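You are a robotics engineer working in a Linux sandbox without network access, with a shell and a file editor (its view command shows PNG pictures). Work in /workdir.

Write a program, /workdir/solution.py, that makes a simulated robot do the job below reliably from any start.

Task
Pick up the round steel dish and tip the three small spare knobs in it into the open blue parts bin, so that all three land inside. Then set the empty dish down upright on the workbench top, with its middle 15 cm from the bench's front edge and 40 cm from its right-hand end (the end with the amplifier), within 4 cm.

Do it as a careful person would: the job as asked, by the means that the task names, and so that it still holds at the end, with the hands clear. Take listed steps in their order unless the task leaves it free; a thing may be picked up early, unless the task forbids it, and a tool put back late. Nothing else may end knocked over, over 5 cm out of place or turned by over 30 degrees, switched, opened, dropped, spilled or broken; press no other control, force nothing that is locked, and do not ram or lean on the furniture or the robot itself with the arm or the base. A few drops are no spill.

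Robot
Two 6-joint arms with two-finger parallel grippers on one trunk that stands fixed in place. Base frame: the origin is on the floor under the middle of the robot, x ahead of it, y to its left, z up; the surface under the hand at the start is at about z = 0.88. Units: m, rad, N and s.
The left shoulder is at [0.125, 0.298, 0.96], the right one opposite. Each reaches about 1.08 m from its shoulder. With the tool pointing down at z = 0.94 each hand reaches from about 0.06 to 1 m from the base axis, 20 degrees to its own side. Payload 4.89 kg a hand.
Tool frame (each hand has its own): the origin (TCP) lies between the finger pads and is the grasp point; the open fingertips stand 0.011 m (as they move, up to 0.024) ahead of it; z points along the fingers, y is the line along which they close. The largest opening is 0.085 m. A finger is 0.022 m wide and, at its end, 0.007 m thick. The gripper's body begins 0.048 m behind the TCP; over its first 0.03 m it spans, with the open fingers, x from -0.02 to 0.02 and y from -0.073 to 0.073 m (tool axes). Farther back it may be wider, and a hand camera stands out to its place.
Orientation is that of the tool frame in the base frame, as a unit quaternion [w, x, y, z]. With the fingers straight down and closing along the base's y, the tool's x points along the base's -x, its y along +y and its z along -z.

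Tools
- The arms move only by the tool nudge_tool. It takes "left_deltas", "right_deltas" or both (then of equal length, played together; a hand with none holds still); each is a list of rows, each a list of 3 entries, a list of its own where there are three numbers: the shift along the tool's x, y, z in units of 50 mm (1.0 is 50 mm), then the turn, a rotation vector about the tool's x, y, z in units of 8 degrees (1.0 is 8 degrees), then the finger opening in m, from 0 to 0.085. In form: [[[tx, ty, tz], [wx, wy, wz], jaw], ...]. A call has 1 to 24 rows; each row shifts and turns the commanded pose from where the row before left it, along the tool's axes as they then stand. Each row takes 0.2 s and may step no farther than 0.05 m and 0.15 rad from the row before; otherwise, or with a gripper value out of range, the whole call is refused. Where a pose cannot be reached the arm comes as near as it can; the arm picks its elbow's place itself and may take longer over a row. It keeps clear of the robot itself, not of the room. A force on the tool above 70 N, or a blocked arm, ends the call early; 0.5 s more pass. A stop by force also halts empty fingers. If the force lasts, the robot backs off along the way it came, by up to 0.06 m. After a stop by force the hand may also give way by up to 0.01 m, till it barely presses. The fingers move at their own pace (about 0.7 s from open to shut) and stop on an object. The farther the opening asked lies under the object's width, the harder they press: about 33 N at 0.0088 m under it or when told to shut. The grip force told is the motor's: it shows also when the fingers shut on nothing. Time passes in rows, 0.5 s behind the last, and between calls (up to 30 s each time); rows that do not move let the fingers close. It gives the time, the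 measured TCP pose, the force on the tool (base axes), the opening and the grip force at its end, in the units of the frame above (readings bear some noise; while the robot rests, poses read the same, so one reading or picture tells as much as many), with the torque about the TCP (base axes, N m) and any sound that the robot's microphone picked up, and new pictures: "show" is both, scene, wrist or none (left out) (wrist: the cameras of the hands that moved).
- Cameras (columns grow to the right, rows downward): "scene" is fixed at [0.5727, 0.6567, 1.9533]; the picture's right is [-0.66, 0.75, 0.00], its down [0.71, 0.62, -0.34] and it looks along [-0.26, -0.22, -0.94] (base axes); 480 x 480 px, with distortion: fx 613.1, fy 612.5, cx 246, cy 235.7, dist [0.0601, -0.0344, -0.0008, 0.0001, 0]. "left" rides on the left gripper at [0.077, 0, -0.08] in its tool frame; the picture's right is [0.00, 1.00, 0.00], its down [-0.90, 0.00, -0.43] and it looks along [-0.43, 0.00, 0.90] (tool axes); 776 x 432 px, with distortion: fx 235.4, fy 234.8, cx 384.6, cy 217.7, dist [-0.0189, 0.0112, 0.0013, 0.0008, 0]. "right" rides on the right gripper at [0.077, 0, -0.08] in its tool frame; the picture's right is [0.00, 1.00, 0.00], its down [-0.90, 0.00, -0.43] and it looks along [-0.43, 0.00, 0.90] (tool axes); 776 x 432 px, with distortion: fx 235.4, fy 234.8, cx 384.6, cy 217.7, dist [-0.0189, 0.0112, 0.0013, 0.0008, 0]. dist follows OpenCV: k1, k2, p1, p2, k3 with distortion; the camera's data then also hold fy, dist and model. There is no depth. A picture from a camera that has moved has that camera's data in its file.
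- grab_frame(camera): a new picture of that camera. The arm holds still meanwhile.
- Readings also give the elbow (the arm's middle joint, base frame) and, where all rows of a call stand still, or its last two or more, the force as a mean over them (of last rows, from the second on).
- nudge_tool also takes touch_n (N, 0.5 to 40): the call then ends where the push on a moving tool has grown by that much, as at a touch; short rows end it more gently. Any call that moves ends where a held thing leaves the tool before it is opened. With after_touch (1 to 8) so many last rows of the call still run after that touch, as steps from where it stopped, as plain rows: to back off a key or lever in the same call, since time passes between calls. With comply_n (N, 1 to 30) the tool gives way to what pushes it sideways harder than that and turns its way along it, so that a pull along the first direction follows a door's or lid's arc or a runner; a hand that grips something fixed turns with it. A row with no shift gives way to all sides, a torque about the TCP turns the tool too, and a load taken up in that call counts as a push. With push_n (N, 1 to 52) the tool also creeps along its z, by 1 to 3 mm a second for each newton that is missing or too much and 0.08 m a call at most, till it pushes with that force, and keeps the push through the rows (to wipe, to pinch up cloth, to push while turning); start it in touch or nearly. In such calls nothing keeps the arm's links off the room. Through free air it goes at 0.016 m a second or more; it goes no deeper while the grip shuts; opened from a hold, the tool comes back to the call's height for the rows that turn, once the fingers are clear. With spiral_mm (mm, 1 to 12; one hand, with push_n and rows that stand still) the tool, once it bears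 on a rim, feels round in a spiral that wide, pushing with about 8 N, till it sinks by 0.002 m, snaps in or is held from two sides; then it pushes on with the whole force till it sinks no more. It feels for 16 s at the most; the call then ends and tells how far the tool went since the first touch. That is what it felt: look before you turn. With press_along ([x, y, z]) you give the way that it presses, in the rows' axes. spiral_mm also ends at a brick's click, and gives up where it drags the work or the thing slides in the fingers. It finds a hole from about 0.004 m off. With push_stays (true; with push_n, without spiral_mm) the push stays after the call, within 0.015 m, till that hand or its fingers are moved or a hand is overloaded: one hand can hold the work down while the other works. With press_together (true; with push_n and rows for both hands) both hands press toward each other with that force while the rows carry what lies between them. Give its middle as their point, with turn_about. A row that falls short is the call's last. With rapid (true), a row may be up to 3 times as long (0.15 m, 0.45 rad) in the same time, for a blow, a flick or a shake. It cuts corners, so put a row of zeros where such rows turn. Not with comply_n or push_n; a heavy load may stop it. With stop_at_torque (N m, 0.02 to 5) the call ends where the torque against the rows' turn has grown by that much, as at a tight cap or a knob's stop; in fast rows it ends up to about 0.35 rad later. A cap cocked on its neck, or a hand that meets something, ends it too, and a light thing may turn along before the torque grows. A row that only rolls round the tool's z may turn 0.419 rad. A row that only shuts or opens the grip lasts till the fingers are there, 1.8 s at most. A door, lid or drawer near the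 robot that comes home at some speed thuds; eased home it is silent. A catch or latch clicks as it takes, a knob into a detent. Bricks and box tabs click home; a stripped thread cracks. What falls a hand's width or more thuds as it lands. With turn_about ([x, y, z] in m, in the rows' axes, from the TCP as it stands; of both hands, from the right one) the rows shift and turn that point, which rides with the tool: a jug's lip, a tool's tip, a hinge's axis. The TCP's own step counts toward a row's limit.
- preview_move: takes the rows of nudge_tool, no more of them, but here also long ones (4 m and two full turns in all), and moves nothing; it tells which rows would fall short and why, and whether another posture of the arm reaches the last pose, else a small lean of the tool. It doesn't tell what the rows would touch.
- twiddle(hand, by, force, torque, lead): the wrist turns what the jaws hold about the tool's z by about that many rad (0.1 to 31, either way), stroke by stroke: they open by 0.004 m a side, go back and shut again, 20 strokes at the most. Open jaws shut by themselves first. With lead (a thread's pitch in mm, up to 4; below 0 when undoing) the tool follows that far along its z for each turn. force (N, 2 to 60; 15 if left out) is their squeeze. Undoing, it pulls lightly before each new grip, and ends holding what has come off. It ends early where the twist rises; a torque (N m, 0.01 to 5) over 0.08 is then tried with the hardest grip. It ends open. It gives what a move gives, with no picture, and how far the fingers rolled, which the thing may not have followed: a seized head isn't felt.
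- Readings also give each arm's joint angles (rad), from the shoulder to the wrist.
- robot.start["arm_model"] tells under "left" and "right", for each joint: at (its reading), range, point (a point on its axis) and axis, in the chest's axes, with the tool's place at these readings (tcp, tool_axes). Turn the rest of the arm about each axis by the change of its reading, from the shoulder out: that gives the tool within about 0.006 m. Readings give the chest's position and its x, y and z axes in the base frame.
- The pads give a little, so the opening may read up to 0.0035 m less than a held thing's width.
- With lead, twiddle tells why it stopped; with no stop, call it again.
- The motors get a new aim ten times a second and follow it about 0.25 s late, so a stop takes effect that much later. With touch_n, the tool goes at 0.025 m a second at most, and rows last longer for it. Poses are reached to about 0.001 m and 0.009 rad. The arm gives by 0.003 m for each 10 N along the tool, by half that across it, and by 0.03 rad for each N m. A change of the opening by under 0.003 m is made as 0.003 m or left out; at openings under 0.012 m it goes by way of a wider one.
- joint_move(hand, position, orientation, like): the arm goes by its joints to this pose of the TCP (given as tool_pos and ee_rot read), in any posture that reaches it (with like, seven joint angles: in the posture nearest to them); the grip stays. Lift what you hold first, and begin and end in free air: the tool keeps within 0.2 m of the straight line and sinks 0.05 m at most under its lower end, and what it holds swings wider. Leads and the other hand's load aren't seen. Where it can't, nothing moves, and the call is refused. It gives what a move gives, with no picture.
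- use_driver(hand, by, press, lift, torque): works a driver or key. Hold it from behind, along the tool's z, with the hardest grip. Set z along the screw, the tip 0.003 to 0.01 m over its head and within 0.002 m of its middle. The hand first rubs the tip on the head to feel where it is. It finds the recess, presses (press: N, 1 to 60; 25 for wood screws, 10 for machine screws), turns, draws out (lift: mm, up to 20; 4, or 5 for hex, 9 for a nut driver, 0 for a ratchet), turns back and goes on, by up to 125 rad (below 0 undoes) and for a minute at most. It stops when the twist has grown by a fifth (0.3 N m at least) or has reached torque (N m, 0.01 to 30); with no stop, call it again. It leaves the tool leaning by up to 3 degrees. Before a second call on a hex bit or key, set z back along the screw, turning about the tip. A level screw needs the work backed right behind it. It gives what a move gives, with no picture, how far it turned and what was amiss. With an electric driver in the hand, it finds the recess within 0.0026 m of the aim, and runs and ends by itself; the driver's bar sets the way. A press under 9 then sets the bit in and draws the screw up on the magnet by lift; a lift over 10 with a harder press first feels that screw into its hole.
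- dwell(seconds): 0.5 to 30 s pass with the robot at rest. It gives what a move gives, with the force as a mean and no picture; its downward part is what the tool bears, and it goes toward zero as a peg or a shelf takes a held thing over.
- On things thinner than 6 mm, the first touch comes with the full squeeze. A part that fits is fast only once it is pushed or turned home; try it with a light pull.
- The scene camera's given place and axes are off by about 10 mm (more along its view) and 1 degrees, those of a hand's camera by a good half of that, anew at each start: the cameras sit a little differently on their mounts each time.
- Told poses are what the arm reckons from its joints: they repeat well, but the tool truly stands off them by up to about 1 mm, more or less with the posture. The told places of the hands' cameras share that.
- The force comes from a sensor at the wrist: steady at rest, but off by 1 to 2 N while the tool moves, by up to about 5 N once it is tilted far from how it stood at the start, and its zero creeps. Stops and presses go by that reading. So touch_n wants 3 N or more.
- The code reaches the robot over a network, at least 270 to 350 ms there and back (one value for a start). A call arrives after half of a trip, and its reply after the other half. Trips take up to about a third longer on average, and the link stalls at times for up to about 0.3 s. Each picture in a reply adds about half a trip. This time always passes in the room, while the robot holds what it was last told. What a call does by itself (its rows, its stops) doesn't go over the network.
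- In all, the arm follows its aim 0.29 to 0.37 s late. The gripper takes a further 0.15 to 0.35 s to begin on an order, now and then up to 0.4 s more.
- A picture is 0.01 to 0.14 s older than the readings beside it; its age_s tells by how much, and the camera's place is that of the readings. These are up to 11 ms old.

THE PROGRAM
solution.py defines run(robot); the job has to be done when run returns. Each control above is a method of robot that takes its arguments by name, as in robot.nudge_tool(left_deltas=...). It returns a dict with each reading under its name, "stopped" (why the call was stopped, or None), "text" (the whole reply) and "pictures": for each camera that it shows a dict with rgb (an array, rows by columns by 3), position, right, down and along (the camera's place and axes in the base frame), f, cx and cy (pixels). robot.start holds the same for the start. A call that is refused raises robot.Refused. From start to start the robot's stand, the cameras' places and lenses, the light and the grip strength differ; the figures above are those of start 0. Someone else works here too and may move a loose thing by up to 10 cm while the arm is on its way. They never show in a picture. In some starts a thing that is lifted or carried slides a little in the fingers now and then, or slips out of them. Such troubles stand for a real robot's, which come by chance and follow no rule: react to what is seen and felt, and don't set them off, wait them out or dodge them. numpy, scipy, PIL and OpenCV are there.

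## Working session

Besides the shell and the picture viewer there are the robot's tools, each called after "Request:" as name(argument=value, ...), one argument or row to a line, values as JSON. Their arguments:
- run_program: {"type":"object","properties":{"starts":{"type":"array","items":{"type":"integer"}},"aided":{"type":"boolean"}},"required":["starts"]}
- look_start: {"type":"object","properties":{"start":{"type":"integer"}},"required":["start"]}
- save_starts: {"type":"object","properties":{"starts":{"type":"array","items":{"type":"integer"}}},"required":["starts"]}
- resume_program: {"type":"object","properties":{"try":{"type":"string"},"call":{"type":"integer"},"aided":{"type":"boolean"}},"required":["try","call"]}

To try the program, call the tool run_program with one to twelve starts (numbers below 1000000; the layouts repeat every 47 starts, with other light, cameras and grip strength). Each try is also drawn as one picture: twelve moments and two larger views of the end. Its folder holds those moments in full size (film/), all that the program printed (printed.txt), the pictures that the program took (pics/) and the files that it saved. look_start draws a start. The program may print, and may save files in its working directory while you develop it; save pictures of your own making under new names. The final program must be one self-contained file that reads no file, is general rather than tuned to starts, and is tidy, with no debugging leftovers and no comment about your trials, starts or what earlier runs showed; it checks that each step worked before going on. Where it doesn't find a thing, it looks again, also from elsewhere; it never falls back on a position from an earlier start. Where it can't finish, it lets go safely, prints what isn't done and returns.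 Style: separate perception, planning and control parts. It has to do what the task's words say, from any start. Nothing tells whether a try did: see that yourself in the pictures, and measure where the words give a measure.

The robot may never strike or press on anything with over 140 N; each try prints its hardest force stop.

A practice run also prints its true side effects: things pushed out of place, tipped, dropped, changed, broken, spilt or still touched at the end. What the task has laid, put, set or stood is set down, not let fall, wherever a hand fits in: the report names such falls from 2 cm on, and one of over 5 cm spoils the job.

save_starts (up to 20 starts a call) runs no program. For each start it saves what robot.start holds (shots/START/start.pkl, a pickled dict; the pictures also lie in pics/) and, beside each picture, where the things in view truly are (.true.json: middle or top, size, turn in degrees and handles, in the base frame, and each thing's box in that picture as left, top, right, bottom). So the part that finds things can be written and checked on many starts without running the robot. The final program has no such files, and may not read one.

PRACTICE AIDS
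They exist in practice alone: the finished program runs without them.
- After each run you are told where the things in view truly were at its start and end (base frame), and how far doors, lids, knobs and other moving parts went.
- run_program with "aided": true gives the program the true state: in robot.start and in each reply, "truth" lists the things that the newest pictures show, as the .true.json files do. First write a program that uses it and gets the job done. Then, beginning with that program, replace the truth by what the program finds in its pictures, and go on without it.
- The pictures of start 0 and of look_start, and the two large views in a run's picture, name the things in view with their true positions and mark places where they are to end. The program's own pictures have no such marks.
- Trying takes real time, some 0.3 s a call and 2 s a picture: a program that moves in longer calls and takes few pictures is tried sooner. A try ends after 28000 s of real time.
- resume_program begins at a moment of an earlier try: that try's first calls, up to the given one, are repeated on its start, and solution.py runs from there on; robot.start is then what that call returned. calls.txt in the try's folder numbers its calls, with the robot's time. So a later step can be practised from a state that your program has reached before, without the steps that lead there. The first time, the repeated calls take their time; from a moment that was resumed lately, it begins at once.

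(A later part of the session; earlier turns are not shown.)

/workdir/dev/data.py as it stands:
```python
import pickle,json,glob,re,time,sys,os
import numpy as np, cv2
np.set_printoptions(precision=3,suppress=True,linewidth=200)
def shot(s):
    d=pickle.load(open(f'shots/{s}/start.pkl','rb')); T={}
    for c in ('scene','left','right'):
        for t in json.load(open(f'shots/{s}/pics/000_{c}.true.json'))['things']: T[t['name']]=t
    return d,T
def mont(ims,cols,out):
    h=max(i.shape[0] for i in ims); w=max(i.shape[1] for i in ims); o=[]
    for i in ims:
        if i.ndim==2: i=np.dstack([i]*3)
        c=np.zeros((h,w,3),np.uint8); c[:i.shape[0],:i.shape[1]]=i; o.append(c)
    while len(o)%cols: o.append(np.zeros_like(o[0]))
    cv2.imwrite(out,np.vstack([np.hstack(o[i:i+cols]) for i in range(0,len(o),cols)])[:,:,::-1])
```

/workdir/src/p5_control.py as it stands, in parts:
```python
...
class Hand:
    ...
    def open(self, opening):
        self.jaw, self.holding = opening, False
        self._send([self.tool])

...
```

```bash
cd /workdir; cat src/p2_camera.py src/p2_things.py; cat dev/load.py dev/pk.py
```

```text
class View:
    """One picture, with the means to look up points of the room in it."""

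    def __init__(self, picture, mount_error=(0, 0, 0)):
        self.axes = np.array([picture["right"], picture["down"], picture["along"]], float)
        self.position = np.array(picture["position"], float) + np.dot(mount_error, self.axes)
        self.focal = np.array([picture["f"], picture.get("fy", picture["f"])])
        self.middle = np.array([picture["cx"], picture["cy"]])
        self.distortion = picture.get("dist", np.zeros(5))
        self.colour = cv2.GaussianBlur(np.log(picture["rgb"][..., :3].astype(np.float32) + 8), (0, 0), 0.7)
        self.light = self.colour.mean(axis=-1)
        self.warmth = self.colour[..., 0] - self.colour[..., 2]
        self.clear = np.pad(np.ones(np.subtract(self.light.shape, 4), np.float32), 2)

    def project(self, points):
        local = (points - self.position) @ self.axes.T
        x, y = np.moveaxis(local[..., :2] / np.maximum(local[..., 2:], 1e-4), -1, 0)
        k1, k2, p1, p2, k3 = self.distortion
        r2 = np.minimum(x * x + y * y, 1.3 * np.sum((self.middle / self.focal) ** 2))
        gain = 1 + r2 * (k1 + r2 * (k2 + r2 * k3)) + 2 * np.clip(p1 * y + p2 * x, -0.01, 0.01)
        pixels = np.stack([x * gain + p2 * r2, y * gain + p1 * r2], axis=-1) * self.focal + self.middle
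        return np.clip(pixels, -5000, 5000)

    def sample(self, points, *images):
        """Each image's values at the points; zero outside the picture."""
        pixels = self.project(points).astype(np.float32).reshape(-1, 2)
        table = np.resize(pixels, (len(pixels) // 256 + 1, 256, 2))
        return [cv2.remap(image, table, None, cv2.INTER_LINEAR).reshape((-1,) + image.shape[2:])[:len(pixels)]
                .reshape(points.shape[:-1] + image.shape[2:]) for image in images]

    def edges(self, blur):
        """Edges as doubled directions, of about unit length where sharp, spread by blur pixels."""
        dx, dy = (cv2.Sobel(self.colour, cv2.CV_32F, *order, scale=1 / 8) for order in ((1, 0), (0, 1)))
        doubled = np.dstack([(dx * dx - dy * dy).mean(axis=-1), 2 * (dx * dy).mean(axis=-1)])
        strength = (dx * dx + dy * dy).mean(axis=-1) + 0.04 ** 2
        return cv2.GaussianBlur(doubled * (self.clear / strength)[..., None], (0, 0), blur)

    def along_edges(self, edges, loops):
        """How well each point of closed loops (..., n, 3) runs along an edge, and whether it is in sight."""
        pixels = self.project(loops)
        tx, ty = np.moveaxis(unit(np.roll(pixels, -1, axis=-2) - np.roll(pixels, 1, axis=-2)), -1, 0)
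        doubled, clear = self.sample(loops, edges, self.clear)
        return doubled[..., 0] * (ty * ty - tx * tx) - doubled[..., 1] * 2 * tx * ty, clear

    def hide(self, points):
        """Marks the outline of a convex body as no part of the room."""
        cv2.fillConvexPoly(self.clear, cv2.convexHull(np.round(self.project(points)).astype(np.int32)), 0)

    def hide_gripper(self, tool, opening):
        pad, tip = opening / 2, 0.026 - 0.013 * (opening / 0.085) ** 2
        parts = [(0.013, [(pad - 0.002, tip), (pad + 0.012, tip), (pad - 0.002, tip - 0.042),
                          (pad + 0.012, tip - 0.042)]),
                 (0.02, [(pad + 0.002, tip - 0.043), (pad + 0.013, tip - 0.043), (0.025, -0.07), (0.0, -0.07)]),
                 (0.012, [(pad, tip - 0.039), (pad + 0.031, tip - 0.043), (0.076, -0.075), (0.02, -0.075)]),
                 (0.02, [(0.0, -0.047), (0.03, -0.047), (0.0, -0.07), (0.03, -0.07)])]
        for half_width, outline in parts:
            for side in (1, -1):
                self.hide(place(tool, np.array([[x, side * y, z] for y, z in outline
                                                for x in (half_width, -half_width)])))


def peak(score, start, steps, shrink=4):
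    """Climbs from start to a top of a score that takes rows of parameters: (parameters, score)."""
    pattern = np.array(list(itertools.product((0, -1, 1), repeat=len(start)))) * steps
    best = np.array(start, float)
    for _ in range(shrink):
        for _ in range(12):
            scores = score(best + pattern)
            best = best + pattern[scores.argmax()]
            if scores.argmax() == 0:
                break
        pattern = pattern / 2
    return best, scores.max()


def lattice(*axes):
    return np.stack(np.meshgrid(*axes, indexing="ij"), axis=-1)


def span(half, step):
    return np.arange(-round(half / step), round(half / step) + 1) * step


def find_mount_error(view, tool, opening):
    """How far a hand camera stands off its told place (own axes), from the open finger pads; or None."""
    # Edges of a pad in mm from its face: start, end, way to the lighter side, number of probes.
    edges = [((11, 1.5, -24), (11, 1.5, 7), (0, 1, 0), 8), ((11, 6.7, -22), (11, 6.7, -4), (0, -1, 0), 5),
             ((-11, 0, -12), (-11, 0, 6), (-2, 0, 0), 5), ((-7, 0, 11), (7, 0, 11), (0, 0, 1.5), 6),
             ((7, 3, -26.5), (7, 5, -26.5), (1, 0, 0), 2), ((8, 0, -26.5), (-8, 0, -26.5), (0, 0, 1), 4)]
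    probes = np.array([np.vstack([np.linspace(a, b, count) + side * np.array(way) for a, b, way, count in edges])
                       for side in (1, -1)]) / 1000 + [0, opening / 2, 0]
    probes = place(tool, np.concatenate([probes, probes * [1, -1, 1]], axis=1))

    def score(errors):
        light, = view.sample(probes - (errors @ view.axes)[:, None, None], view.light)
        return np.tanh(2 * (light[:, 0] - light[:, 1])).mean(axis=-1)

    errors = lattice(span(0.015, 0.001), span(0.018, 0.0015), span(0.034, 0.002)).reshape(-1, 3)
    error, quality = peak(score, errors[score(errors).argmax()], 0.001)
    return error if quality > 0.56 else None


def disc_mean(image, weight, inner, outer):
    """Weighted mean of an image over a ring (radii in cells) about each cell, and the ring's mean weight."""
    distance = np.linalg.norm(lattice(span(outer, 1), span(outer, 1)), axis=-1)
    kernel = ((distance >= inner) & (distance <= outer)).astype(np.float32)
    total, share = (cv2.filter2D(i, -1, kernel / kernel.sum(), borderType=cv2.BORDER_CONSTANT)
                    for i in (image * weight, weight))
    return total / np.maximum(share, 1e-3), share


def tops(score, points, least, apart, most):
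    """The points of the highest scores above least, no nearer to each other than apart."""
    score, found = score.copy(), []
    while len(found) < most and score.max() > least:
        found.append(points[np.unravel_index(score.argmax(), score.shape)])
        score[np.linalg.norm(points - found[-1], axis=-1) < apart] = -np.inf
    return found


def best_of(findings, least=-np.inf):
    """The (score, thing) with the highest score above least, or None."""
    return max((f for f in findings if f is not None and f[0] > least), key=lambda f: f[0], default=None)


def reach_plan(z, cell):
    """Points at one height all over the arms' reach."""
    return lattice(0.6 + span(0.7, cell), span(1.3, cell), [z])[:, :, 0]


def dish_outline_score(view, edges, frames):
    """How well the rim and the far side of the floor of a dish at these frames run along edges."""
    rim, rim_seen = view.along_edges(edges, place(frames, ring(DISH_RADIUS + 0.0005, 0, 48)))
    floor_ring = ring(DISH_FLOOR_RADIUS, -DISH_DEPTH, 32)
    floor, floor_seen = view.along_edges(edges, place(frames, floor_ring))
    far = floor_ring[:, :2] @ place(np.linalg.inv(frames[0]), view.position[None])[0, :2] < 0
    return ((rim.sum(axis=-1) + 0.5 * floor[..., far].sum(axis=-1))
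            / max(rim_seen[0].sum() + 0.5 * floor_seen[0, far].sum(), 36))


def find_dish(view, cell=0.006):
    """The middle of the rim of the dish, upright on the bench: (score, place); or None."""
    points = reach_plan(RIM_Z, cell)
    tint, warmth, clear = view.sample(points, np.ptp(view.colour, axis=-1), view.warmth, view.clear)
    inside, seen = disc_mean(np.minimum(tint, 0.7), clear, 0, 0.055 / cell)
    around, _ = disc_mean(np.minimum(np.abs(warmth), 0.7), clear, 0.085 / cell, 0.11 / cell)
    greyer = (around - inside) * (seen > 0.5)
    coarse, fine = view.edges(1.6), view.edges(0.8)
    offsets = np.vstack([np.zeros(3), lattice(span(0.03, 0.003), span(0.03, 0.003), [0.0]).reshape(-1, 3)])
    found = []
    for guess in tops(greyer, points, 0.15, 0.05, 8):
        trials = guess + offsets
        start = trials[dish_outline_score(view, coarse, level(trials, 0.0)).argmax()]
        middle, score = peak(lambda xy: dish_outline_score(view, fine, level(np.insert(xy, 2, RIM_Z, 1), 0.0)),
                             start[:2], 0.002)
        contrast = greyer.flat[np.linalg.norm(points[..., :2] - middle, axis=-1).argmin()]
        found.append((score * min(contrast / 0.3, 1), np.append(middle, RIM_Z)))
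    return best_of(found, 0.5)


def find_held_dish(view, tool, side):
    """The dish's frame while it is pinched: it may have swung about the pads or slid along them."""
    nominal = np.linalg.inv(pinch(side))

    def frames(slips):
        return tool @ pose(turn(slips[:, :3]), np.outer(slips[:, 3], UP)) @ nominal

    def score(edges, slips):
        fit = dish_outline_score(view, edges, frames(np.vstack([np.zeros(4), slips])))[1:]
        return fit - 0.3 * np.sum(slips[:, :3] ** 2, axis=1)

    coarse, fine = view.edges(3.0), view.edges(1.0)
    slips = lattice(span(0.24, 0.04), span(0.4, 0.04), span(0.24, 0.04), [0.0, 0.006, 0.012]).reshape(-1, 4)
    steps = np.array([0.02, 0.02, 0.02, 0.003])
    found = []
    for start in tops(score(coarse, slips), slips, 0.0, 0.07, 4):
        start, _ = peak(lambda rows: score(coarse, rows), start, steps, shrink=2)
        slip, fit = peak(lambda rows: score(fine, rows), start, steps / 2, shrink=3)
        found.append((fit, frames(slip[None])[0]))
    return best_of(found, 0.3)


def find_knobs_in_dish(view, dish):
    """The middles of the knobs that lie in the dish with this frame."""
    spots = lattice(span(0.054, 0.0015), span(0.054, 0.0015), [KNOB_HEIGHT - DISH_DEPTH]).reshape(-1, 3)
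    spots = spots[np.linalg.norm(spots[:, :2], axis=1) < DISH_FLOOR_RADIUS - 0.008]
    edges = view.edges(1.0)
    for radius, z in [(DISH_RADIUS, 0), (DISH_RADIUS - 0.003, 0), (DISH_FLOOR_RADIUS, -DISH_DEPTH)]:
        own_edge = np.round(view.project(place(dish, ring(radius, z, 90)))).astype(np.int32)
        cv2.polylines(edges, [own_edge], True, (0, 0), max(3, round(1.2 / np.linalg.norm(dish[:3, 3] - view.position))))
    tops_of_knobs = np.array([spots[:, None] + ring(radius, 0, 24) for radius in (0.01, 0.0112, KNOB_RADIUS)])
    fit, seen = view.along_edges(edges, place(dish, tops_of_knobs))
    scores = (fit.sum(axis=-1) / np.maximum(seen.sum(axis=-1), 18)).max(axis=0)
    return tops(scores, place(dish, spots), 0.37, 0.022, KNOB_COUNT)


class Bin:
    """The bin's frame (x from its low end to its high end), the evidence for that direction, its knobs."""

    def __init__(self, frame, lead):
        self.frame, self.lead, self.contents = frame, lead, []


def bin_faces():
    """The bin's floor and walls as quadrilaterals in its own frame."""
    corners = np.array([[-1, -1, 0], [1, -1, 0], [1, 1, 0], [-1, 1, 0]])
    foot = corners * [BIN_LENGTH / 2 - 0.005, BIN_WIDTH / 2 - 0.005, 0]
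    brim = corners * [BIN_LENGTH / 2 - 0.001, BIN_WIDTH / 2 - 0.002, 0] + BIN_HEIGHT * UP
    low = foot + (brim - foot) * BIN_LOW_END / BIN_HEIGHT
    walls = [[foot[i], foot[i + 1], brim[i + 1], brim[i]] for i in range(3)]
    return np.array([foot, *walls, [foot[3], foot[0], low[0], low[3]]])


def blueness(view):
    return view.colour[..., 2] - view.colour[..., :2].max(axis=-1)


class BinOutline:
    """Compares the blue in a picture, round a place, with the outline that the bin would have."""

    PLANE, CELL, HALF = BENCH_Z + BIN_HEIGHT / 2, 0.003, 0.4
    FACES = bin_faces()
    LABEL = np.array([[-0.116, -0.053, 0.039], [-0.116, 0.053, 0.039], [-0.116, 0.053, 0.063],
                      [-0.116, -0.053, 0.063]])

    def __init__(self, view, middle):
        self.camera, self.middle = view.position, np.array([*middle[:2], self.PLANE])
        axis = span(self.HALF, self.CELL)
        blue, clear = view.sample(self.middle + lattice(axis, axis, [0.0])[:, :, 0], blueness(view), view.clear)
        self.evidence = np.clip((blue - 0.06) / 0.06, -1, 1) * clear

    def _covered(self, frame):
        def draw(face, value):
            rays = place(frame, face) - self.camera
            hits = self.camera + rays * (self.PLANE - self.camera[2]) / np.minimum(rays[:, 2:], -0.01)
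            cells = (hits - self.middle)[:, 1::-1] / self.CELL + len(mask) // 2
            cv2.fillConvexPoly(mask, np.round(cells * 16).astype(np.int32), value, shift=4)

        mask = np.zeros_like(self.evidence)
        for face in self.FACES:
            draw(face, 1)
        if dot(self.camera - frame[:3, 3], frame[:3, 0]) < -BIN_LENGTH / 2:
            draw(self.LABEL, 0)
        return mask

    def score(self, frames):
        """How much blue, less how much else, the bin would cover at each frame."""
        return np.array([np.vdot(self._covered(frame), self.evidence) for frame in frames])

    def fit(self, frame, shrink=5):
        """The best frame near this one: (score, frame)."""
        def frames(rows):
            return level(np.insert(rows[:, :2], 2, BENCH_Z, 1), rows[:, 2])

        start = [*frame[:2, 3], np.arctan2(frame[1, 0], frame[0, 0])]
        best, score = peak(lambda rows: self.score(frames(rows)), start, [0.016, 0.016, 0.16], shrink)
        return score, frames(best[None])[0]

    def agreement(self, frame):
        """How far the two outlines overlap, and how much of the bin is in sight; both from 0 to 1."""
        covered, blue = self._covered(frame) > 0, self.evidence > 0
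        near, seen = ndimage.binary_dilation(covered, iterations=10), self.evidence != 0
        return ((blue & covered).sum() / max(((blue & near) | (covered & seen)).sum(), 1),
                (covered & seen).sum() / max(covered.sum(), 1))


def find_bin(view, known=None, cell=0.008):
    """The blue bin: (score, bin); or None. What is known of it helps to tell its ends apart."""
    points = reach_plan(BinOutline.PLANE, cell)
    blue, = view.sample(points, (blueness(view) > 0.3) * view.clear)
    share, _ = disc_mean(blue, np.ones_like(blue), 0, 0.13 / cell)
    for middle in tops(share, points, 0.2, 0.3, 1):
        outline = BinOutline(view, middle)
        _, rough = best_of(outline.fit(level(middle, yaw), shrink=2) for yaw in np.radians(np.arange(0, 360, 45)))
        (score, frame), (other_score, other) = (outline.fit(rough @ level(np.zeros(3), yaw)) for yaw in (0.0, np.pi))
        lead = (score - other_score) * outline.agreement(frame)[1] ** 4
        if known is not None:
            lead += known.lead * dot(known.frame[:3, 0], frame[:3, 0])
        found = Bin(frame if lead > 0 else other, abs(lead))
        overlap, in_sight = outline.agreement(found.frame)
        return best_of([(overlap - 0.2 * (1 - in_sight), found)], 0.78)


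def check_bin(view, frame):
    """Whether the bin still stands at this frame; None where the picture can't tell."""
    outline = BinOutline(view, frame[:3, 3])
    overlap, in_sight = outline.agreement(frame)
    if in_sight < 0.12:
        return None
    score, fitted = outline.fit(frame, shrink=4)
    corners = BinOutline.FACES.reshape(-1, 3)
    shift = np.linalg.norm(place(fitted, corners) - place(frame, corners), axis=-1).max()
    firm = score - outline.score(fitted @ level(ring(0.02, 0, 8), 0.0)).max()
    DEBUG(f"check_bin overlap {overlap:.2f} {outline.agreement(fitted)[0]:.2f} sight {in_sight:.2f} shift {shift:.3f} firm {firm:.0f}")
    if overlap < 0.75 or (shift > 0.012 and outline.agreement(fitted)[0] > overlap + 0.03):
        return False
    return True if shift <= 0.012 and firm > 40 else None


def find_knobs_in_bin(view, frame, cell=0.0015):
    """The middles of the knobs that lie in the bin: the spots on its floor that lack its blue."""
    spots = lattice(span(BIN_LENGTH / 2 - 0.006, cell), span(BIN_WIDTH / 2 - 0.005, cell), [KNOB_HEIGHT])[:, :, 0]
    points = place(frame, spots)
    colour, clear = view.sample(points, np.exp(view.colour), view.clear)
    blue = colour[..., 2] - colour[..., :2].max(axis=-1)
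    around = np.minimum(ndimage.grey_closing(blue, round(0.05 / cell)), np.median(blue))
    depth = ndimage.distance_transform_edt(np.pad((blue < 0.45 * around) & (clear > 0.5), 1))[1:-1, 1:-1] * cell
    return tops(depth, points, 0.004, 0.019, 12)


class Bench:
    """The bench top: its front right corner, the way along its front to the left, and the way inward."""

    def __init__(self, x, y, inward_angle):
        self.corner = np.array([x, y, BENCH_Z])
        self.inward, self.along = heading(inward_angle), heading(inward_angle + np.pi / 2)

    def spot(self, from_right_end, from_front):
        return self.corner + from_right_end * self.along + from_front * self.inward

    def measure(self, point):
        return dot(point - self.corner, self.along), dot(point - self.corner, self.inward)


def find_bench(view, dish):
    """The bench's corner, from the two edges where its wood ends: (score, bench); or None."""
    def wood_edge(starts, inward, along, stations, gap):
        from_outside = dot(view.position - starts, inward) < 0
        line = (starts - np.outer(from_outside, BENCH_THICKNESS * UP))[:, None] + stations[:, None] * along[:, None]
        (inner, outer), clear = view.sample(np.array([line + gap * inward[:, None], line - gap * inward[:, None]]),
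                                            view.warmth, view.clear)
        seen = clear.prod(axis=0)
        return (np.tanh((inner - outer) / 0.2) * seen).sum(axis=-1) / np.maximum(seen.sum(axis=-1), len(stations) / 2)

    def both_edges(rows, gap):
        corners = np.insert(rows[:, :2], 2, BENCH_Z, 1)
        inward, along = heading(rows[:, 2]), heading(rows[:, 2] + np.pi / 2)
        return np.array([wood_edge(corners, inward, along, np.linspace(0.02, 0.9, 80), gap),
                         wood_edge(corners, along, inward, np.linspace(0.02, 0.45, 40), gap)])

    # The front edge passes between the dish and the robot.
    foot = np.append(dish[:2], BENCH_Z)
    angles, depths = lattice(np.radians(np.arange(-90, 90, 1.0)), np.arange(0.04, 0.5, 0.006)).reshape(-1, 2).T
    starts = foot - depths[:, None] * heading(angles)
    scores = wood_edge(starts, heading(angles), heading(angles + np.pi / 2), span(0.6, 0.025), 0.012)
    front = np.argmax(scores * (dot(starts, heading(angles)) > 0.1))
    corners = starts[front] - np.arange(0.1, 1.5, 0.005)[:, None] * heading(angles[front] + np.pi / 2)
    rows = np.c_[corners[:, :2], np.full(len(corners), angles[front])]
    best = rows[both_edges(rows, 0.012)[1].argmax()]
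    for gap in (0.008, 0.004):
        best, _ = peak(lambda rows: both_edges(rows, gap).sum(axis=0), best, [0.004, 0.004, 0.008], shrink=3)
    bench = Bench(*best)
    distance = np.linalg.norm(view.position - bench.corner)
    return best_of([(both_edges(best[None], 0.008).min() - 0.3 * distance, bench)], 0.45)
exec(open('dev/data.py').read())
for _f in sorted(glob.glob('src/p[1-4]*.py')): exec(compile(open(_f).read(),_f,'exec'))
def toolof(d,h):
    w,x,y,z=d[h+'_ee_rot']; return pose(Rotation.from_quat([x,y,z,w]).as_matrix(),d[h+'_tool_pos'])
_ME={}
def mount(s,h):
    if (s,h) not in _ME:
        d,T=shot(s); _ME[s,h]=find_mount_error(View(d['pictures'][h]),toolof(d,h),0.085)
    return _ME[s,h]
def start_view(s,h):
    d,T=shot(s)
    if h=='scene': v=View(d['pictures'][h])
    else: v=View(d['pictures'][h],mount(s,h)); v.hide_gripper(toolof(d,h),0.085)
    v.rgb=d['pictures'][h]['rgb']; return v,T
def snap_view(f,opening):
    s=int(re.search(r'start(\d+)',f)[1]); d=pickle.load(open(f,'rb')); h,p=list(d['pictures'].items())[0]
    v=View(p,mount(s,h) if h!='scene' else (0,0,0)); v.rgb=p['rgb']
    if d.get('tool') is not None: v.hide_gripper(d['tool'],opening)
    return v,d
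def run_view(f,held=False):
    d=pickle.load(open(f,'rb')); h,p=list(d['pictures'].items())[0]; key=(os.path.dirname(f),h)
    if h!='scene' and key not in _ME:
        st=pickle.load(open(os.path.dirname(f)+'/start.pkl','rb')); _ME[key]=find_mount_error(View(st['pictures'][h]),toolof(st,h),0.085)
    v=View(p,_ME[key] if h!='scene' else (0,0,0)); v.rgb=p['rgb']
    if h!='scene':
        d['tool']=toolof(d['reading'],h); d['opening']=min(d['reading'][h+'_opening'],0.085); v.hide_gripper(d['tool'],d['opening'])
    return v,d
def truebin(T):
    b=T['knob bin']; return level(np.array([*b['centre'][:2],0.88]),np.radians(b['yaw']+90))
DEBUG=lambda *a,**k:None
import pickle, sys, numpy as np, cv2, glob
out=sys.argv[1]; cols=int(sys.argv[2]); ims=[]
for f in sys.argv[3:]:
    if f.endswith('.png'): im=cv2.imread(f)
    else:
        d=pickle.load(open(f,'rb')); im=list(d['pictures'].values())[0]['rgb'][:,:,::-1].copy()
    c=np.zeros((432,776,3),np.uint8); 
    if im.shape[0]!=432: im=cv2.resize(im,(432,432))
    c[:,:im.shape[1]]=im
    cv2.putText(c,f.split('/')[-1],(5,25),0,0.7,(0,255,0),2); ims.append(c)
while len(ims)%cols: ims.append(np.zeros_like(ims[0]))
cv2.imwrite(out,np.vstack([np.hstack(ims[i:i+cols]) for i in range(0,len(ims),cols)]))
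```

```bash
cd /workdir; for s in 15 16 11 20; do echo "== $s"; cat runs/009_start$s/log.txt; cat runs/009_start$s/printed.txt; ls runs/009_start$s; done; cat runs/009_start16/calls.txt
```

```text
== 15
Not done: the bin isn't found
calls.txt
film
film.png
log.txt
pics
printed.txt
solution.py
start.pkl
== 16
t11 check_bin overlap 0.95 0.96 sight 0.96 shift 0.002 firm 839
t11 bin 0.95 lead 1447 err [ 1. -1.] 0 [[51.0, 0.0], [-29.0, 0.0]]
t18 dish 0.76 knobs 3 err [-0.  0.]
t20 dish 0.74 knobs 3 err [-1.  0.]
t29 held slip [ 1. -0.  1.] [ 0. -0.  2.]
t36 stage slip [ 0. -5.  3.] [  1.   0. -12.] lip [-50.   0. 114.] psi 165 phi 90
t36 check_bin overlap 0.94 0.94 sight 0.26 shift 0.005 firm 397
t40 stage slip [ 1. -5.  3.] [  1.   0. -12.] lip [-50.   0. 124.] psi 165 phi 90
t40 check_bin overlap 0.96 0.96 sight 0.36 shift 0.000 firm 545
t50 TRUE bin moved [0.955, 0.176, 0.942] -45.0 -> [0.956, 0.174, 0.942] -45.0
t50 stopped stopped in row 21 (left hand): the held thing left the tool; the commanded pose is now the heard: thud, thud at [0.861 0.194 1.127] open 0.0
t60 dish 0.66 knobs 1 err [5. 1.]
t62 preview: left hand would fall short: row 1 (row 1: joint 3 at its end (1 is at the shoulder); short by 0.017 m and 0.0 rad; no clear posture reaches the last pose from here; it does with the tool turned by [-0
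t62 preview: left hand would fall short: row 1 (row 1: joint 3 at its end (1 is at the shoulder); short by 0.017 m and 0.0 rad; no clear posture reaches the last pose from here; it does with the tool turned by [-0
t62 preview: left hand would fall short: row 1 (row 1: joint 3 at its end (1 is at the shoulder); short by 0.017 m and 0.0 rad; no clear posture reaches the last pose from here; it does with the tool turned by [-0
t62 preview: left hand would fall short: row 1 (row 1: joint 3 at its end (1 is at the shoulder); short by 0.017 m and 0.0 rad; no clear posture reaches the last pose from here; it does with the tool turned by [-0
t62 preview: left hand would fall short: row 1 (row 1: joint 3 at its end (1 is at the shoulder); short by 0.017 m and 0.0 rad; no clear posture reaches the last pose from here; it does with the tool turned by [-0
Trying again: the dish slipped out of the fingers.
Trying again: no way is found to the dish.
Trying again: no way is found to the dish.
Trying again: no way is found to the dish.
Trying again: no way is found to the dish.
Trying again: no way is found to the dish.
Trying again: no way is found to the dish.
Not done: no way is found to the dish
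00.pkl
01.pkl
02.pkl
03.pkl
04.pkl
05.pkl
06.pkl
07.pkl
08.pkl
09.pkl
10.pkl
11.pkl
12.pkl
13.pkl
calls.txt
film
film.png
log.txt
pics
printed.txt
solution.py
start.pkl
== 11
t10 check_bin overlap 0.95 0.95 sight 0.95 shift 0.000 firm 833
t10 bin 0.96 lead 428 err [-2.  1.] 1 [[51.0, 0.0], [-27.0, 2.0]]
t18 dish 0.69 knobs 3 err [0. 2.]
t26 held slip [-1.  1.  3.] [-0. -0. -3.]
t33 stage slip [-1.  2.  2.] [-0. -0. -4.] lip [-50.   0. 114.] psi 165 phi 90
t33 check_bin overlap 0.91 0.94 sight 0.23 shift 0.004 firm 367
t42 stopped None heard: thud, thud, thud at [0.865 0.195 1.107] open 0.0049
t48 poured, knobs 0 slip [-2. -3.  4.] [ 0. -0. -5.] wh [-28, -34, 15] 99 -146.0 bl [-62, -12, 15] 99 -128.0 cr [33, 54, 15] 99 61.0 br [-24, 1, 11] 0 -134.0 go [49, 0, 11] 0 -135.0
t54 stopped stopped in row 23 (left hand): the held thing left the tool; the commanded pose is now the  at [ 0.578 -0.086  0.957] open 0.0
t62 dish 0.71 knobs 0 err [2. 3.]
t65 dish 0.68 knobs 0 err [-1.  3.]
t73 held slip [-2.  0.  1.] [ -0.  -1. -13.]
t76 hover slip [-1.  2.  1.] [-0. -0. -7.]
t80 stopped stopped in row 7 (left hand): the force on the tool changed by as much as was asked; the c  at [ 0.542 -0.127  0.923] open 0.0052
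t84 dish 0.70 knobs 0 err [-0.  3.]
t89 count 5 of 5 wh [-28, -34, 15] 99 -146.0 bl [-62, -12, 15] 99 -128.0 cr [33, 54, 15] 99 61.0 br [-24, 1, 11] 0 -134.0 go [49, 0, 11] 0 -135.0
Trying again: the dish slipped out of the fingers.
Done. True
00.pkl
01.pkl
02.pkl
03.pkl
04.pkl
05.pkl
06.pkl
07.pkl
08.pkl
09.pkl
10.pkl
11.pkl
calls.txt
film
film.png
log.txt
pics
printed.txt
solution.py
start.pkl
== 20
t10 check_bin overlap 0.96 0.96 sight 0.99 shift 0.000 firm 653
t10 bin 0.96 lead 810 err [-0. -1.] -0 [[51.0, 0.0], [-29.0, 0.0]]
t16 check_bin overlap 0.95 0.95 sight 0.53 shift 0.003 firm 871
t16 dish 0.75 knobs 3 err [-0. -2.]
t25 held slip [-0.  1. -2.] [-0.  0. -3.]
t30 stage slip [-0.  1. -2.] [-0. -0. -3.] lip [-80.  -0. 107.] psi -15 phi 180
t30 check_bin overlap 0.91 0.96 sight 0.39 shift 0.014 firm 704
t34 check_bin overlap 0.94 0.95 sight 1.00 shift 0.002 firm 651
t34 bin 0.96 lead 1521 err [-0.  1.] -0 [[49.0, -0.0], [-30.0, 0.0]]
t41 stage slip [-0.  0. -3.] [-0. -0. -3.] lip [-80.  -0. 107.] psi -15 phi 180
t41 check_bin overlap 0.89 0.96 sight 0.42 shift 0.011 firm 734
t51 stopped None heard: thud at [0.458 0.655 1.131] open 0.0044
t56 poured, knobs 0 slip [ 0. -0. -3.] [ 0.  0. -4.] wh [-76, -26, 11] 0 84.0 bl [97, 42, 15] 99 -136.0 cr [-24, -42, 11] 0 14.0 br [-28, 0, 11] 0 -89.0 go [50, 0, 11] 0 -90.0
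t62 hover slip [-0. -0. -2.] [ 0. -0. -3.]
t67 stopped stopped in row 7 (left hand): the force on the tool changed by as much as was asked; the c  at [0.416 0.154 0.921] open 0.0044
t70 dish 0.73 knobs 0 err [-2. -3.]
t75 count 5 of 5 wh [-76, -26, 11] 0 84.0 bl [97, 42, 15] 99 -136.0 cr [-24, -42, 11] 0 14.0 br [-28, 0, 11] 0 -89.0 go [50, 0, 11] 0 -90.0
Done. True
00.pkl
01.pkl
02.pkl
03.pkl
04.pkl
05.pkl
06.pkl
07.pkl
08.pkl
09.pkl
calls.txt
film
film.png
log.txt
pics
printed.txt
solution.py
start.pkl
1 4.8 s nudge_tool
2 5.2 s preview_move
3 10.6 s nudge_tool
4 11.0 s grab_frame
5 13.7 s preview_move
6 18.2 s nudge_tool
7 18.6 s grab_frame
8 19.3 s preview_move
9 20.5 s nudge_tool
10 20.9 s grab_frame
11 22.9 s nudge_tool
12 25.6 s nudge_tool
13 27.4 s nudge_tool
14 29.4 s nudge_tool
15 29.8 s grab_frame
16 31.7 s preview_move
17 36.1 s nudge_tool
18 36.4 s grab_frame
19 38.3 s preview_move
20 39.9 s nudge_tool
21 40.3 s grab_frame
22 41.2 s preview_move
23 44.5 s nudge_tool
24 49.8 s nudge_tool
25 52.1 s nudge_tool
26 52.4 s preview_move
27 53.9 s nudge_tool
28 54.2 s grab_frame
29 54.8 s preview_move
30 59.8 s nudge_tool
31 60.2 s grab_frame
32 60.9 s preview_move
33 62.3 s nudge_tool
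34 62.6 s grab_frame
35 63.1 s preview_move
36 63.5 s grab_frame
37 64.0 s preview_move
38 64.5 s grab_frame
39 65.0 s preview_move
40 65.4 s grab_frame
41 65.9 s preview_move
42 66.3 s grab_frame
43 66.8 s preview_move
44 67.2 s grab_frame
```

View /workdir/runs/009_start16/film.png

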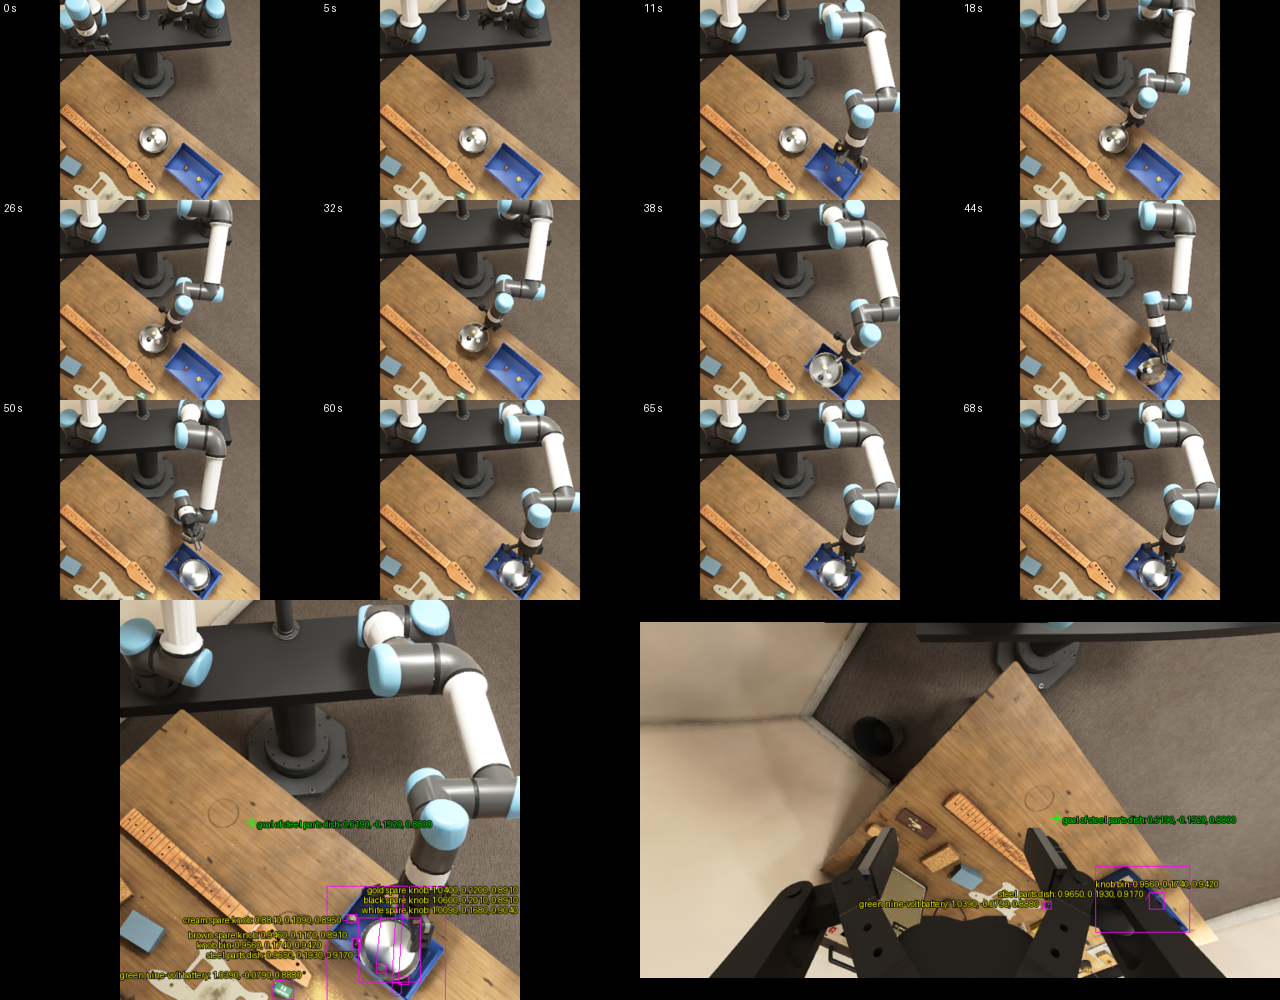

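```bash
cd /workdir; python dev/pk.py /tmp/a.png 2 runs/009_start16/0{2,3,4,5,6,7}.pkl; python - <<'E'
import pickle,numpy as np
np.set_printoptions(precision=3,suppress=True)
for s in (15,):
    d=pickle.load(open(f'runs/009_start{s}/start.pkl','rb'))
    for k,v in d.items():
        if k not in('pictures','arm_model','text','truth'): print(k,v)
E
```

```text
stopped None
time_s 0.0
left_tool_pos [0.2189, 0.3202, 1.2917]
left_ee_rot [0.001, 0.0, 1.0, 0.001]
left_force [0.0, 0.0, 0.0]
left_wrist_torque [0.0, 0.0, 0.0]
left_opening 0.0851
left_grip_force 0.0
left_joint angles [-0.234, -0.696, 0.0, 1.583, 0.888, 1.573, -0.234]
left_elbow [-0.204, 0.3501, 1.2859]
right_tool_pos [0.384, 0.0547, 1.2659]
right_ee_rot [0.0, 0.0, 1.0, 0.0]
right_force [0.0, 0.0, 0.0]
right_wrist_torque [0.0, 0.0, 0.0]
right_opening 0.0851
right_grip_force 0.1
right_joint angles [0.737, 0.213, 0.0, 1.012, 1.225, 1.571, 0.737]
right_elbow [0.1221, -0.3539, 1.3749]
chest position [-0.0, -0.0002, 0.96]
chest axes [[1.0, -0.0002, 0.0], [0.0002, 1.0, 0.0], [0.0, 0.0, 1.0]]
```

View /tmp/a.png

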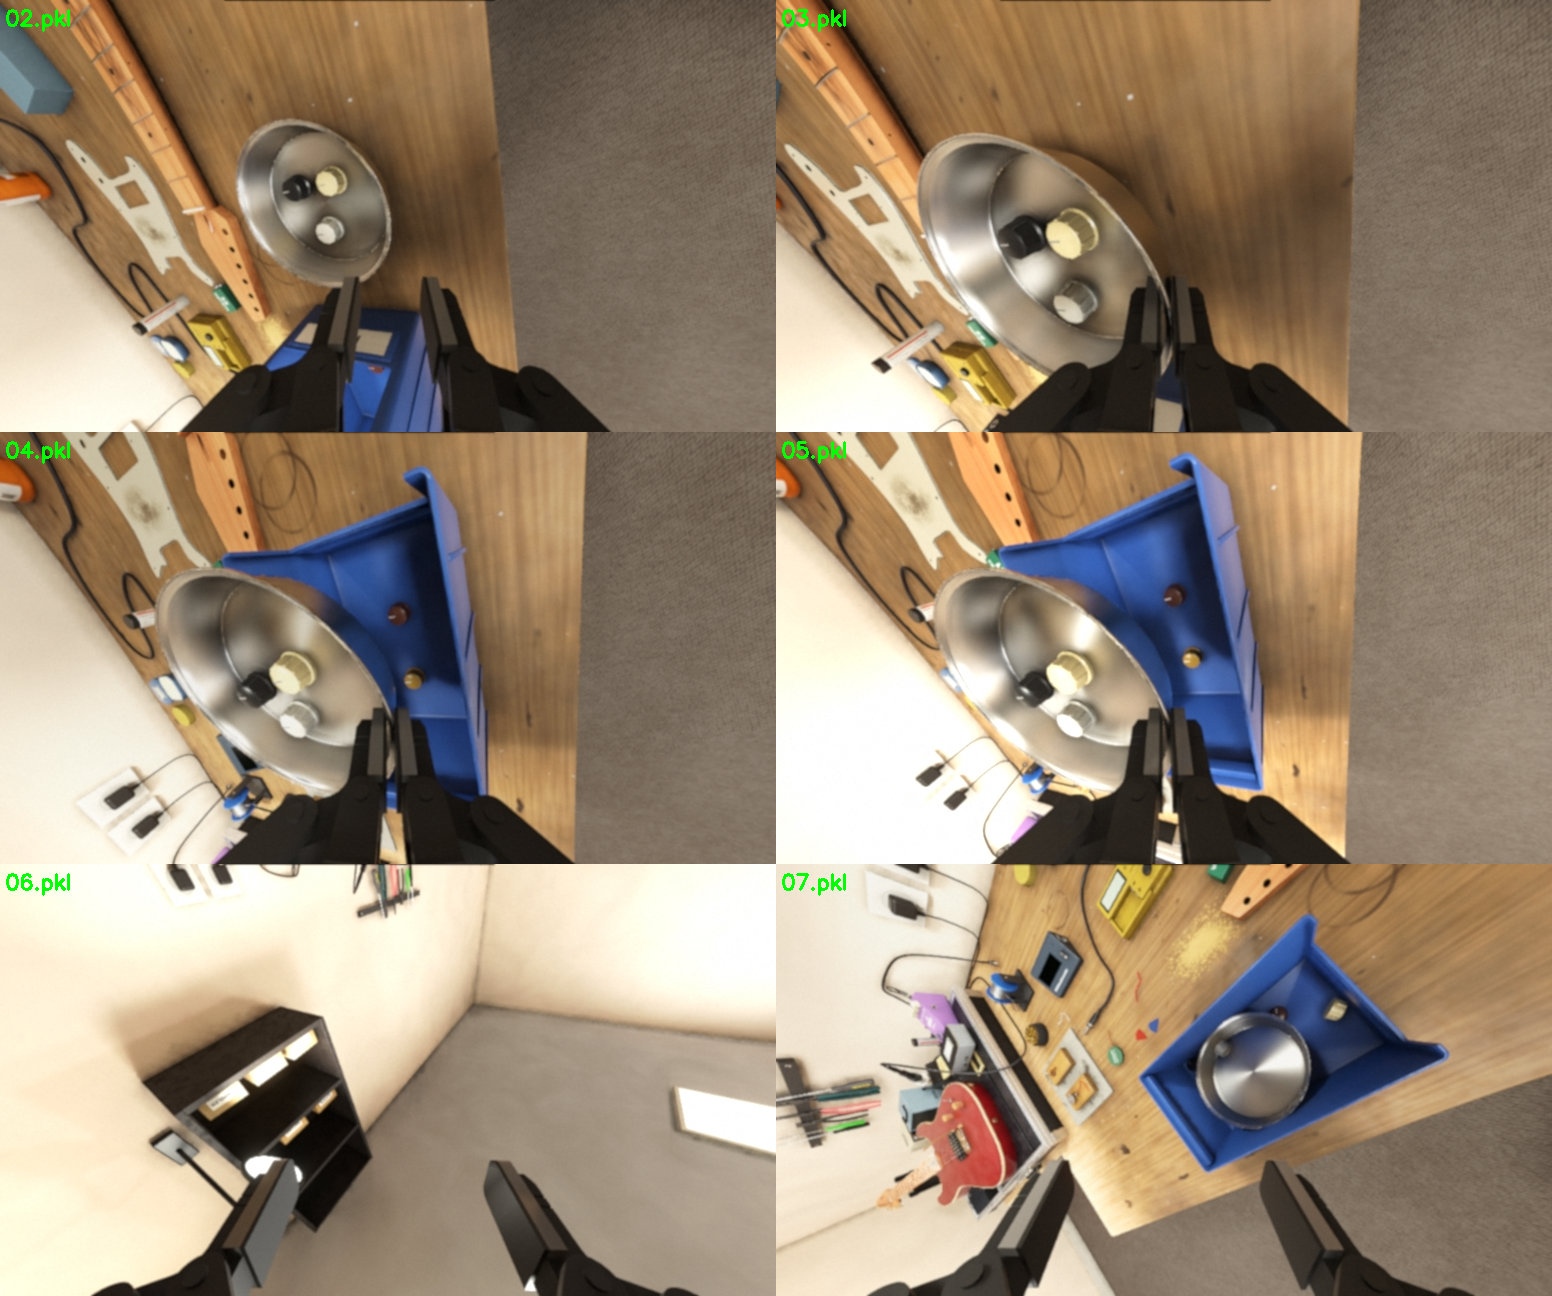

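```bash
cd /workdir; for d in runs/007* runs/008* runs/009*; do echo "== $d"; grep -E "slip|left the tool" $d/log.txt | cut -c1-130 | sed -e 's/stopped stopped in//' -e 's/the commanded pose is now the//' ; done
```

```text
== runs/007_start0
== runs/007_start1
== runs/007_start2
== runs/007_start4
== runs/008_start5
t27 held slip [1. 0. 0.] [-0.  0. -8.]
t32 stage slip [1. 1. 1.] [-0.  0. -8.] lip [-80.   0. 109.] psi 0 phi 180
t47 poured, knobs 0 slip [1. 3. 4.] [ -1.   0. -14.] wh [-75, 38, 15] 99 -141.0 bl [-103, -29, 15] 99 170.0 cr [45, 15, 17] 41 -15
== runs/008_start6
t27 held slip [-0. -0.  3.] [ 0.  0. -4.]
t32 stage slip [-0. -1.  4.] [ 0. -0. -7.] lip [-48.  -3. 119.] psi 164 phi 86
t42 stage slip [ 0. -2.  5.] [  0.   0. -12.] lip [-11.   0. 120.] psi -15 phi 90
t57 poured, knobs 0 slip [ 1. -2.  5.] [  0.   0. -12.] wh [-5, 13, 11] 0 -150.0 bl [-7, -55, 11] 180 -49.0 cr [-85, 44, 11] 180 1
t64  row 8 (left hand): the held thing left the tool;    at [ 0.574 -0.087  1.078] 
t84 held slip [0. 0. 1.] [ 0. -0.  1.]
== runs/008_start7
t27 held slip [-0.  1.  1.] [-0. -0. -0.]
t33 stage slip [-0.  1.  0.] [-0. -0. -0.] lip [-49.  -0. 115.] psi 165 phi 89
t48 poured, knobs 0 slip [-0.  0.  0.] [-0. -0. -0.] wh [-50, 33, 11] 180 31.0 bl [-11, 22, 11] 180 -63.0 cr [-89, 10, 11] 180 -26
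== runs/009_start10
t26 held slip [0. 0. 0.] [-0.  0. -2.]
t30 stage slip [0. 0. 0.] [ 0.  0. -1.] lip [-80.  -0. 109.] psi 0 phi 180
t45 poured, knobs 0 slip [ 0. -0.  0.] [ 0.  0. -2.] wh [-78, -58, 15] 99 -123.0 bl [-54, 15, 15] 99 -116.0 cr [-9, -22, 11] 0 -12
t52 hover slip [ 0. -0. -0.] [ 0.  0. -2.]
== runs/009_start11
t26 held slip [-1.  1.  3.] [-0. -0. -3.]
t33 stage slip [-1.  2.  2.] [-0. -0. -4.] lip [-50.   0. 114.] psi 165 phi 90
t48 poured, knobs 0 slip [-2. -3.  4.] [ 0. -0. -5.] wh [-28, -34, 15] 99 -146.0 bl [-62, -12, 15] 99 -128.0 cr [33, 54, 15] 99 61
t54  row 23 (left hand): the held thing left the tool;   at [ 0.578 -0.086  0.957] 
t73 held slip [-2.  0.  1.] [ -0.  -1. -13.]
t76 hover slip [-1.  2.  1.] [-0. -0. -7.]
== runs/009_start12
t26 held slip [-0. -0.  1.] [-0.  0.  1.]
t33 stage slip [ 0. -0.  1.] [-0. -0.  2.] lip [-50.  -0. 115.] psi 165 phi 90
t47 poured, knobs 0 slip [-0. -1.  1.] [-0. -0.  1.] wh [-10, 23, 11] 0 142.0 bl [-21, -47, 11] 180 -107.0 cr [-35, 30, 11] 0 -82.
t56 hover slip [ 0. -0.  1.] [-0. -0.  1.]
== runs/009_start13
t26 held slip [ 0.  0. -1.] [ 0.  0. -2.]
t31 stage slip [-0.  0. -0.] [-0. -0. -1.] lip [-80.   0. 107.] psi -15 phi 180
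t46 poured, knobs 0 slip [ 0. -0. -1.] [ 0.  0. -2.] wh [-99, -16, 11] 0 98.0 bl [-9, -18, 11] 0 170.0 cr [-80, 38, 15] 99 -91.0 b
t51 hover slip [ 1.  0. -2.] [ 0.  0. -4.]
== runs/009_start14
t26 held slip [-1.  1.  2.] [0. 0. 1.]
t34 stage slip [-1.  1.  1.] [0. 0. 0.] lip [-50.   0. 113.] psi 165 phi 90
t48 poured, knobs 0 slip [-1. -2.  3.] [ 0. -0. -1.] wh [-99, 21, 11] 180 31.0 bl [-99, -24, 11] 0 -39.0 cr [75, 11, 15] 99 125.0 
t57 hover slip [-2. -3.  4.] [ 0. -0. -2.]
== runs/009_start15
== runs/009_start16
t29 held slip [ 1. -0.  1.] [ 0. -0.  2.]
t36 stage slip [ 0. -5.  3.] [  1.   0. -12.] lip [-50.   0. 114.] psi 165 phi 90
t40 stage slip [ 1. -5.  3.] [  1.   0. -12.] lip [-50.   0. 124.] psi 165 phi 90
t50  row 21 (left hand): the held thing left the tool;  heard: thud, thud at [0.861
== runs/009_start17
t27 held slip [-2.  0. -0.] [-0. -0. -3.]
t34 stage slip [-1.  1. -1.] [-0. -0. -2.] lip [-50.   0. 114.] psi 165 phi 90
t49 poured, knobs 0 slip [-2.  1.  0.] [-0. -0. -4.] wh [-51, -7, 11] 180 11.0 bl [-59, 50, 11] 180 -35.0 cr [36, 43, 11] 180 169.
t57 hover slip [-2.  0. -0.] [-0. -0. -3.]
== runs/009_start18
t26 held slip [-2.  1. -3.] [0. 0. 3.]
t31 stage slip [-1.  0. -4.] [0. 0. 0.] lip [-80.  -0. 107.] psi -15 phi 180
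t46 poured, knobs 0 slip [-1. -0. -4.] [ 0. -0. -1.] wh [-41, 53, 11] 0 70.0 bl [37, -44, 11] 0 49.0 cr [2, -24, 11] 180 163.0 br 
t52 hover slip [-1. -0. -4.] [-0.  0.  0.]
== runs/009_start19
t26 held slip [-0.  1.  1.] [0. 0. 0.]
t33 stage slip [0. 1. 1.] [0. 0. 1.] lip [-50.   0. 113.] psi 165 phi 90
t48 poured, knobs 0 slip [-1.  1.  2.] [-0. -0. -2.] wh [-28, 47, 11] 0 -128.0 bl [-57, -7, 11] 0 -55.0 cr [-88, 30, 11] 180 83.0 
t56 hover slip [-0.  1.  1.] [0. 0. 1.]
== runs/009_start20
t25 held slip [-0.  1. -2.] [-0.  0. -3.]
t30 stage slip [-0.  1. -2.] [-0. -0. -3.] lip [-80.  -0. 107.] psi -15 phi 180
t41 stage slip [-0.  0. -3.] [-0. -0. -3.] lip [-80.  -0. 107.] psi -15 phi 180
t56 poured, knobs 0 slip [ 0. -0. -3.] [ 0.  0. -4.] wh [-76, -26, 11] 0 84.0 bl [97, 42, 15] 99 -136.0 cr [-24, -42, 11] 0 14.0 b
t62 hover slip [-0. -0. -2.] [ 0. -0. -3.]
== runs/009_start9
t28 held slip [-1. -0.  2.] [ 0. -0. -5.]
t35 stage slip [-0.  0.  2.] [-0. -0. -3.] lip [-50.   0. 115.] psi 165 phi 90
t50 poured, knobs 0 slip [-0.  0.  2.] [-0. -0. -3.] wh [-77, 13, 15] 99 -105.0 bl [-98, -1, 15] 99 6.0 cr [-76, 52, 11] 180 -73.0
t58 hover slip [0. 0. 2.] [-0. -0. -3.]grep: runs/007_start0/log.txt: No such file or directory
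grep: runs/007_start1/log.txt: No such file or directory
grep: runs/007_start2/log.txt: No such file or directory
grep: runs/007_start4/log.txt: No such file or directory
```

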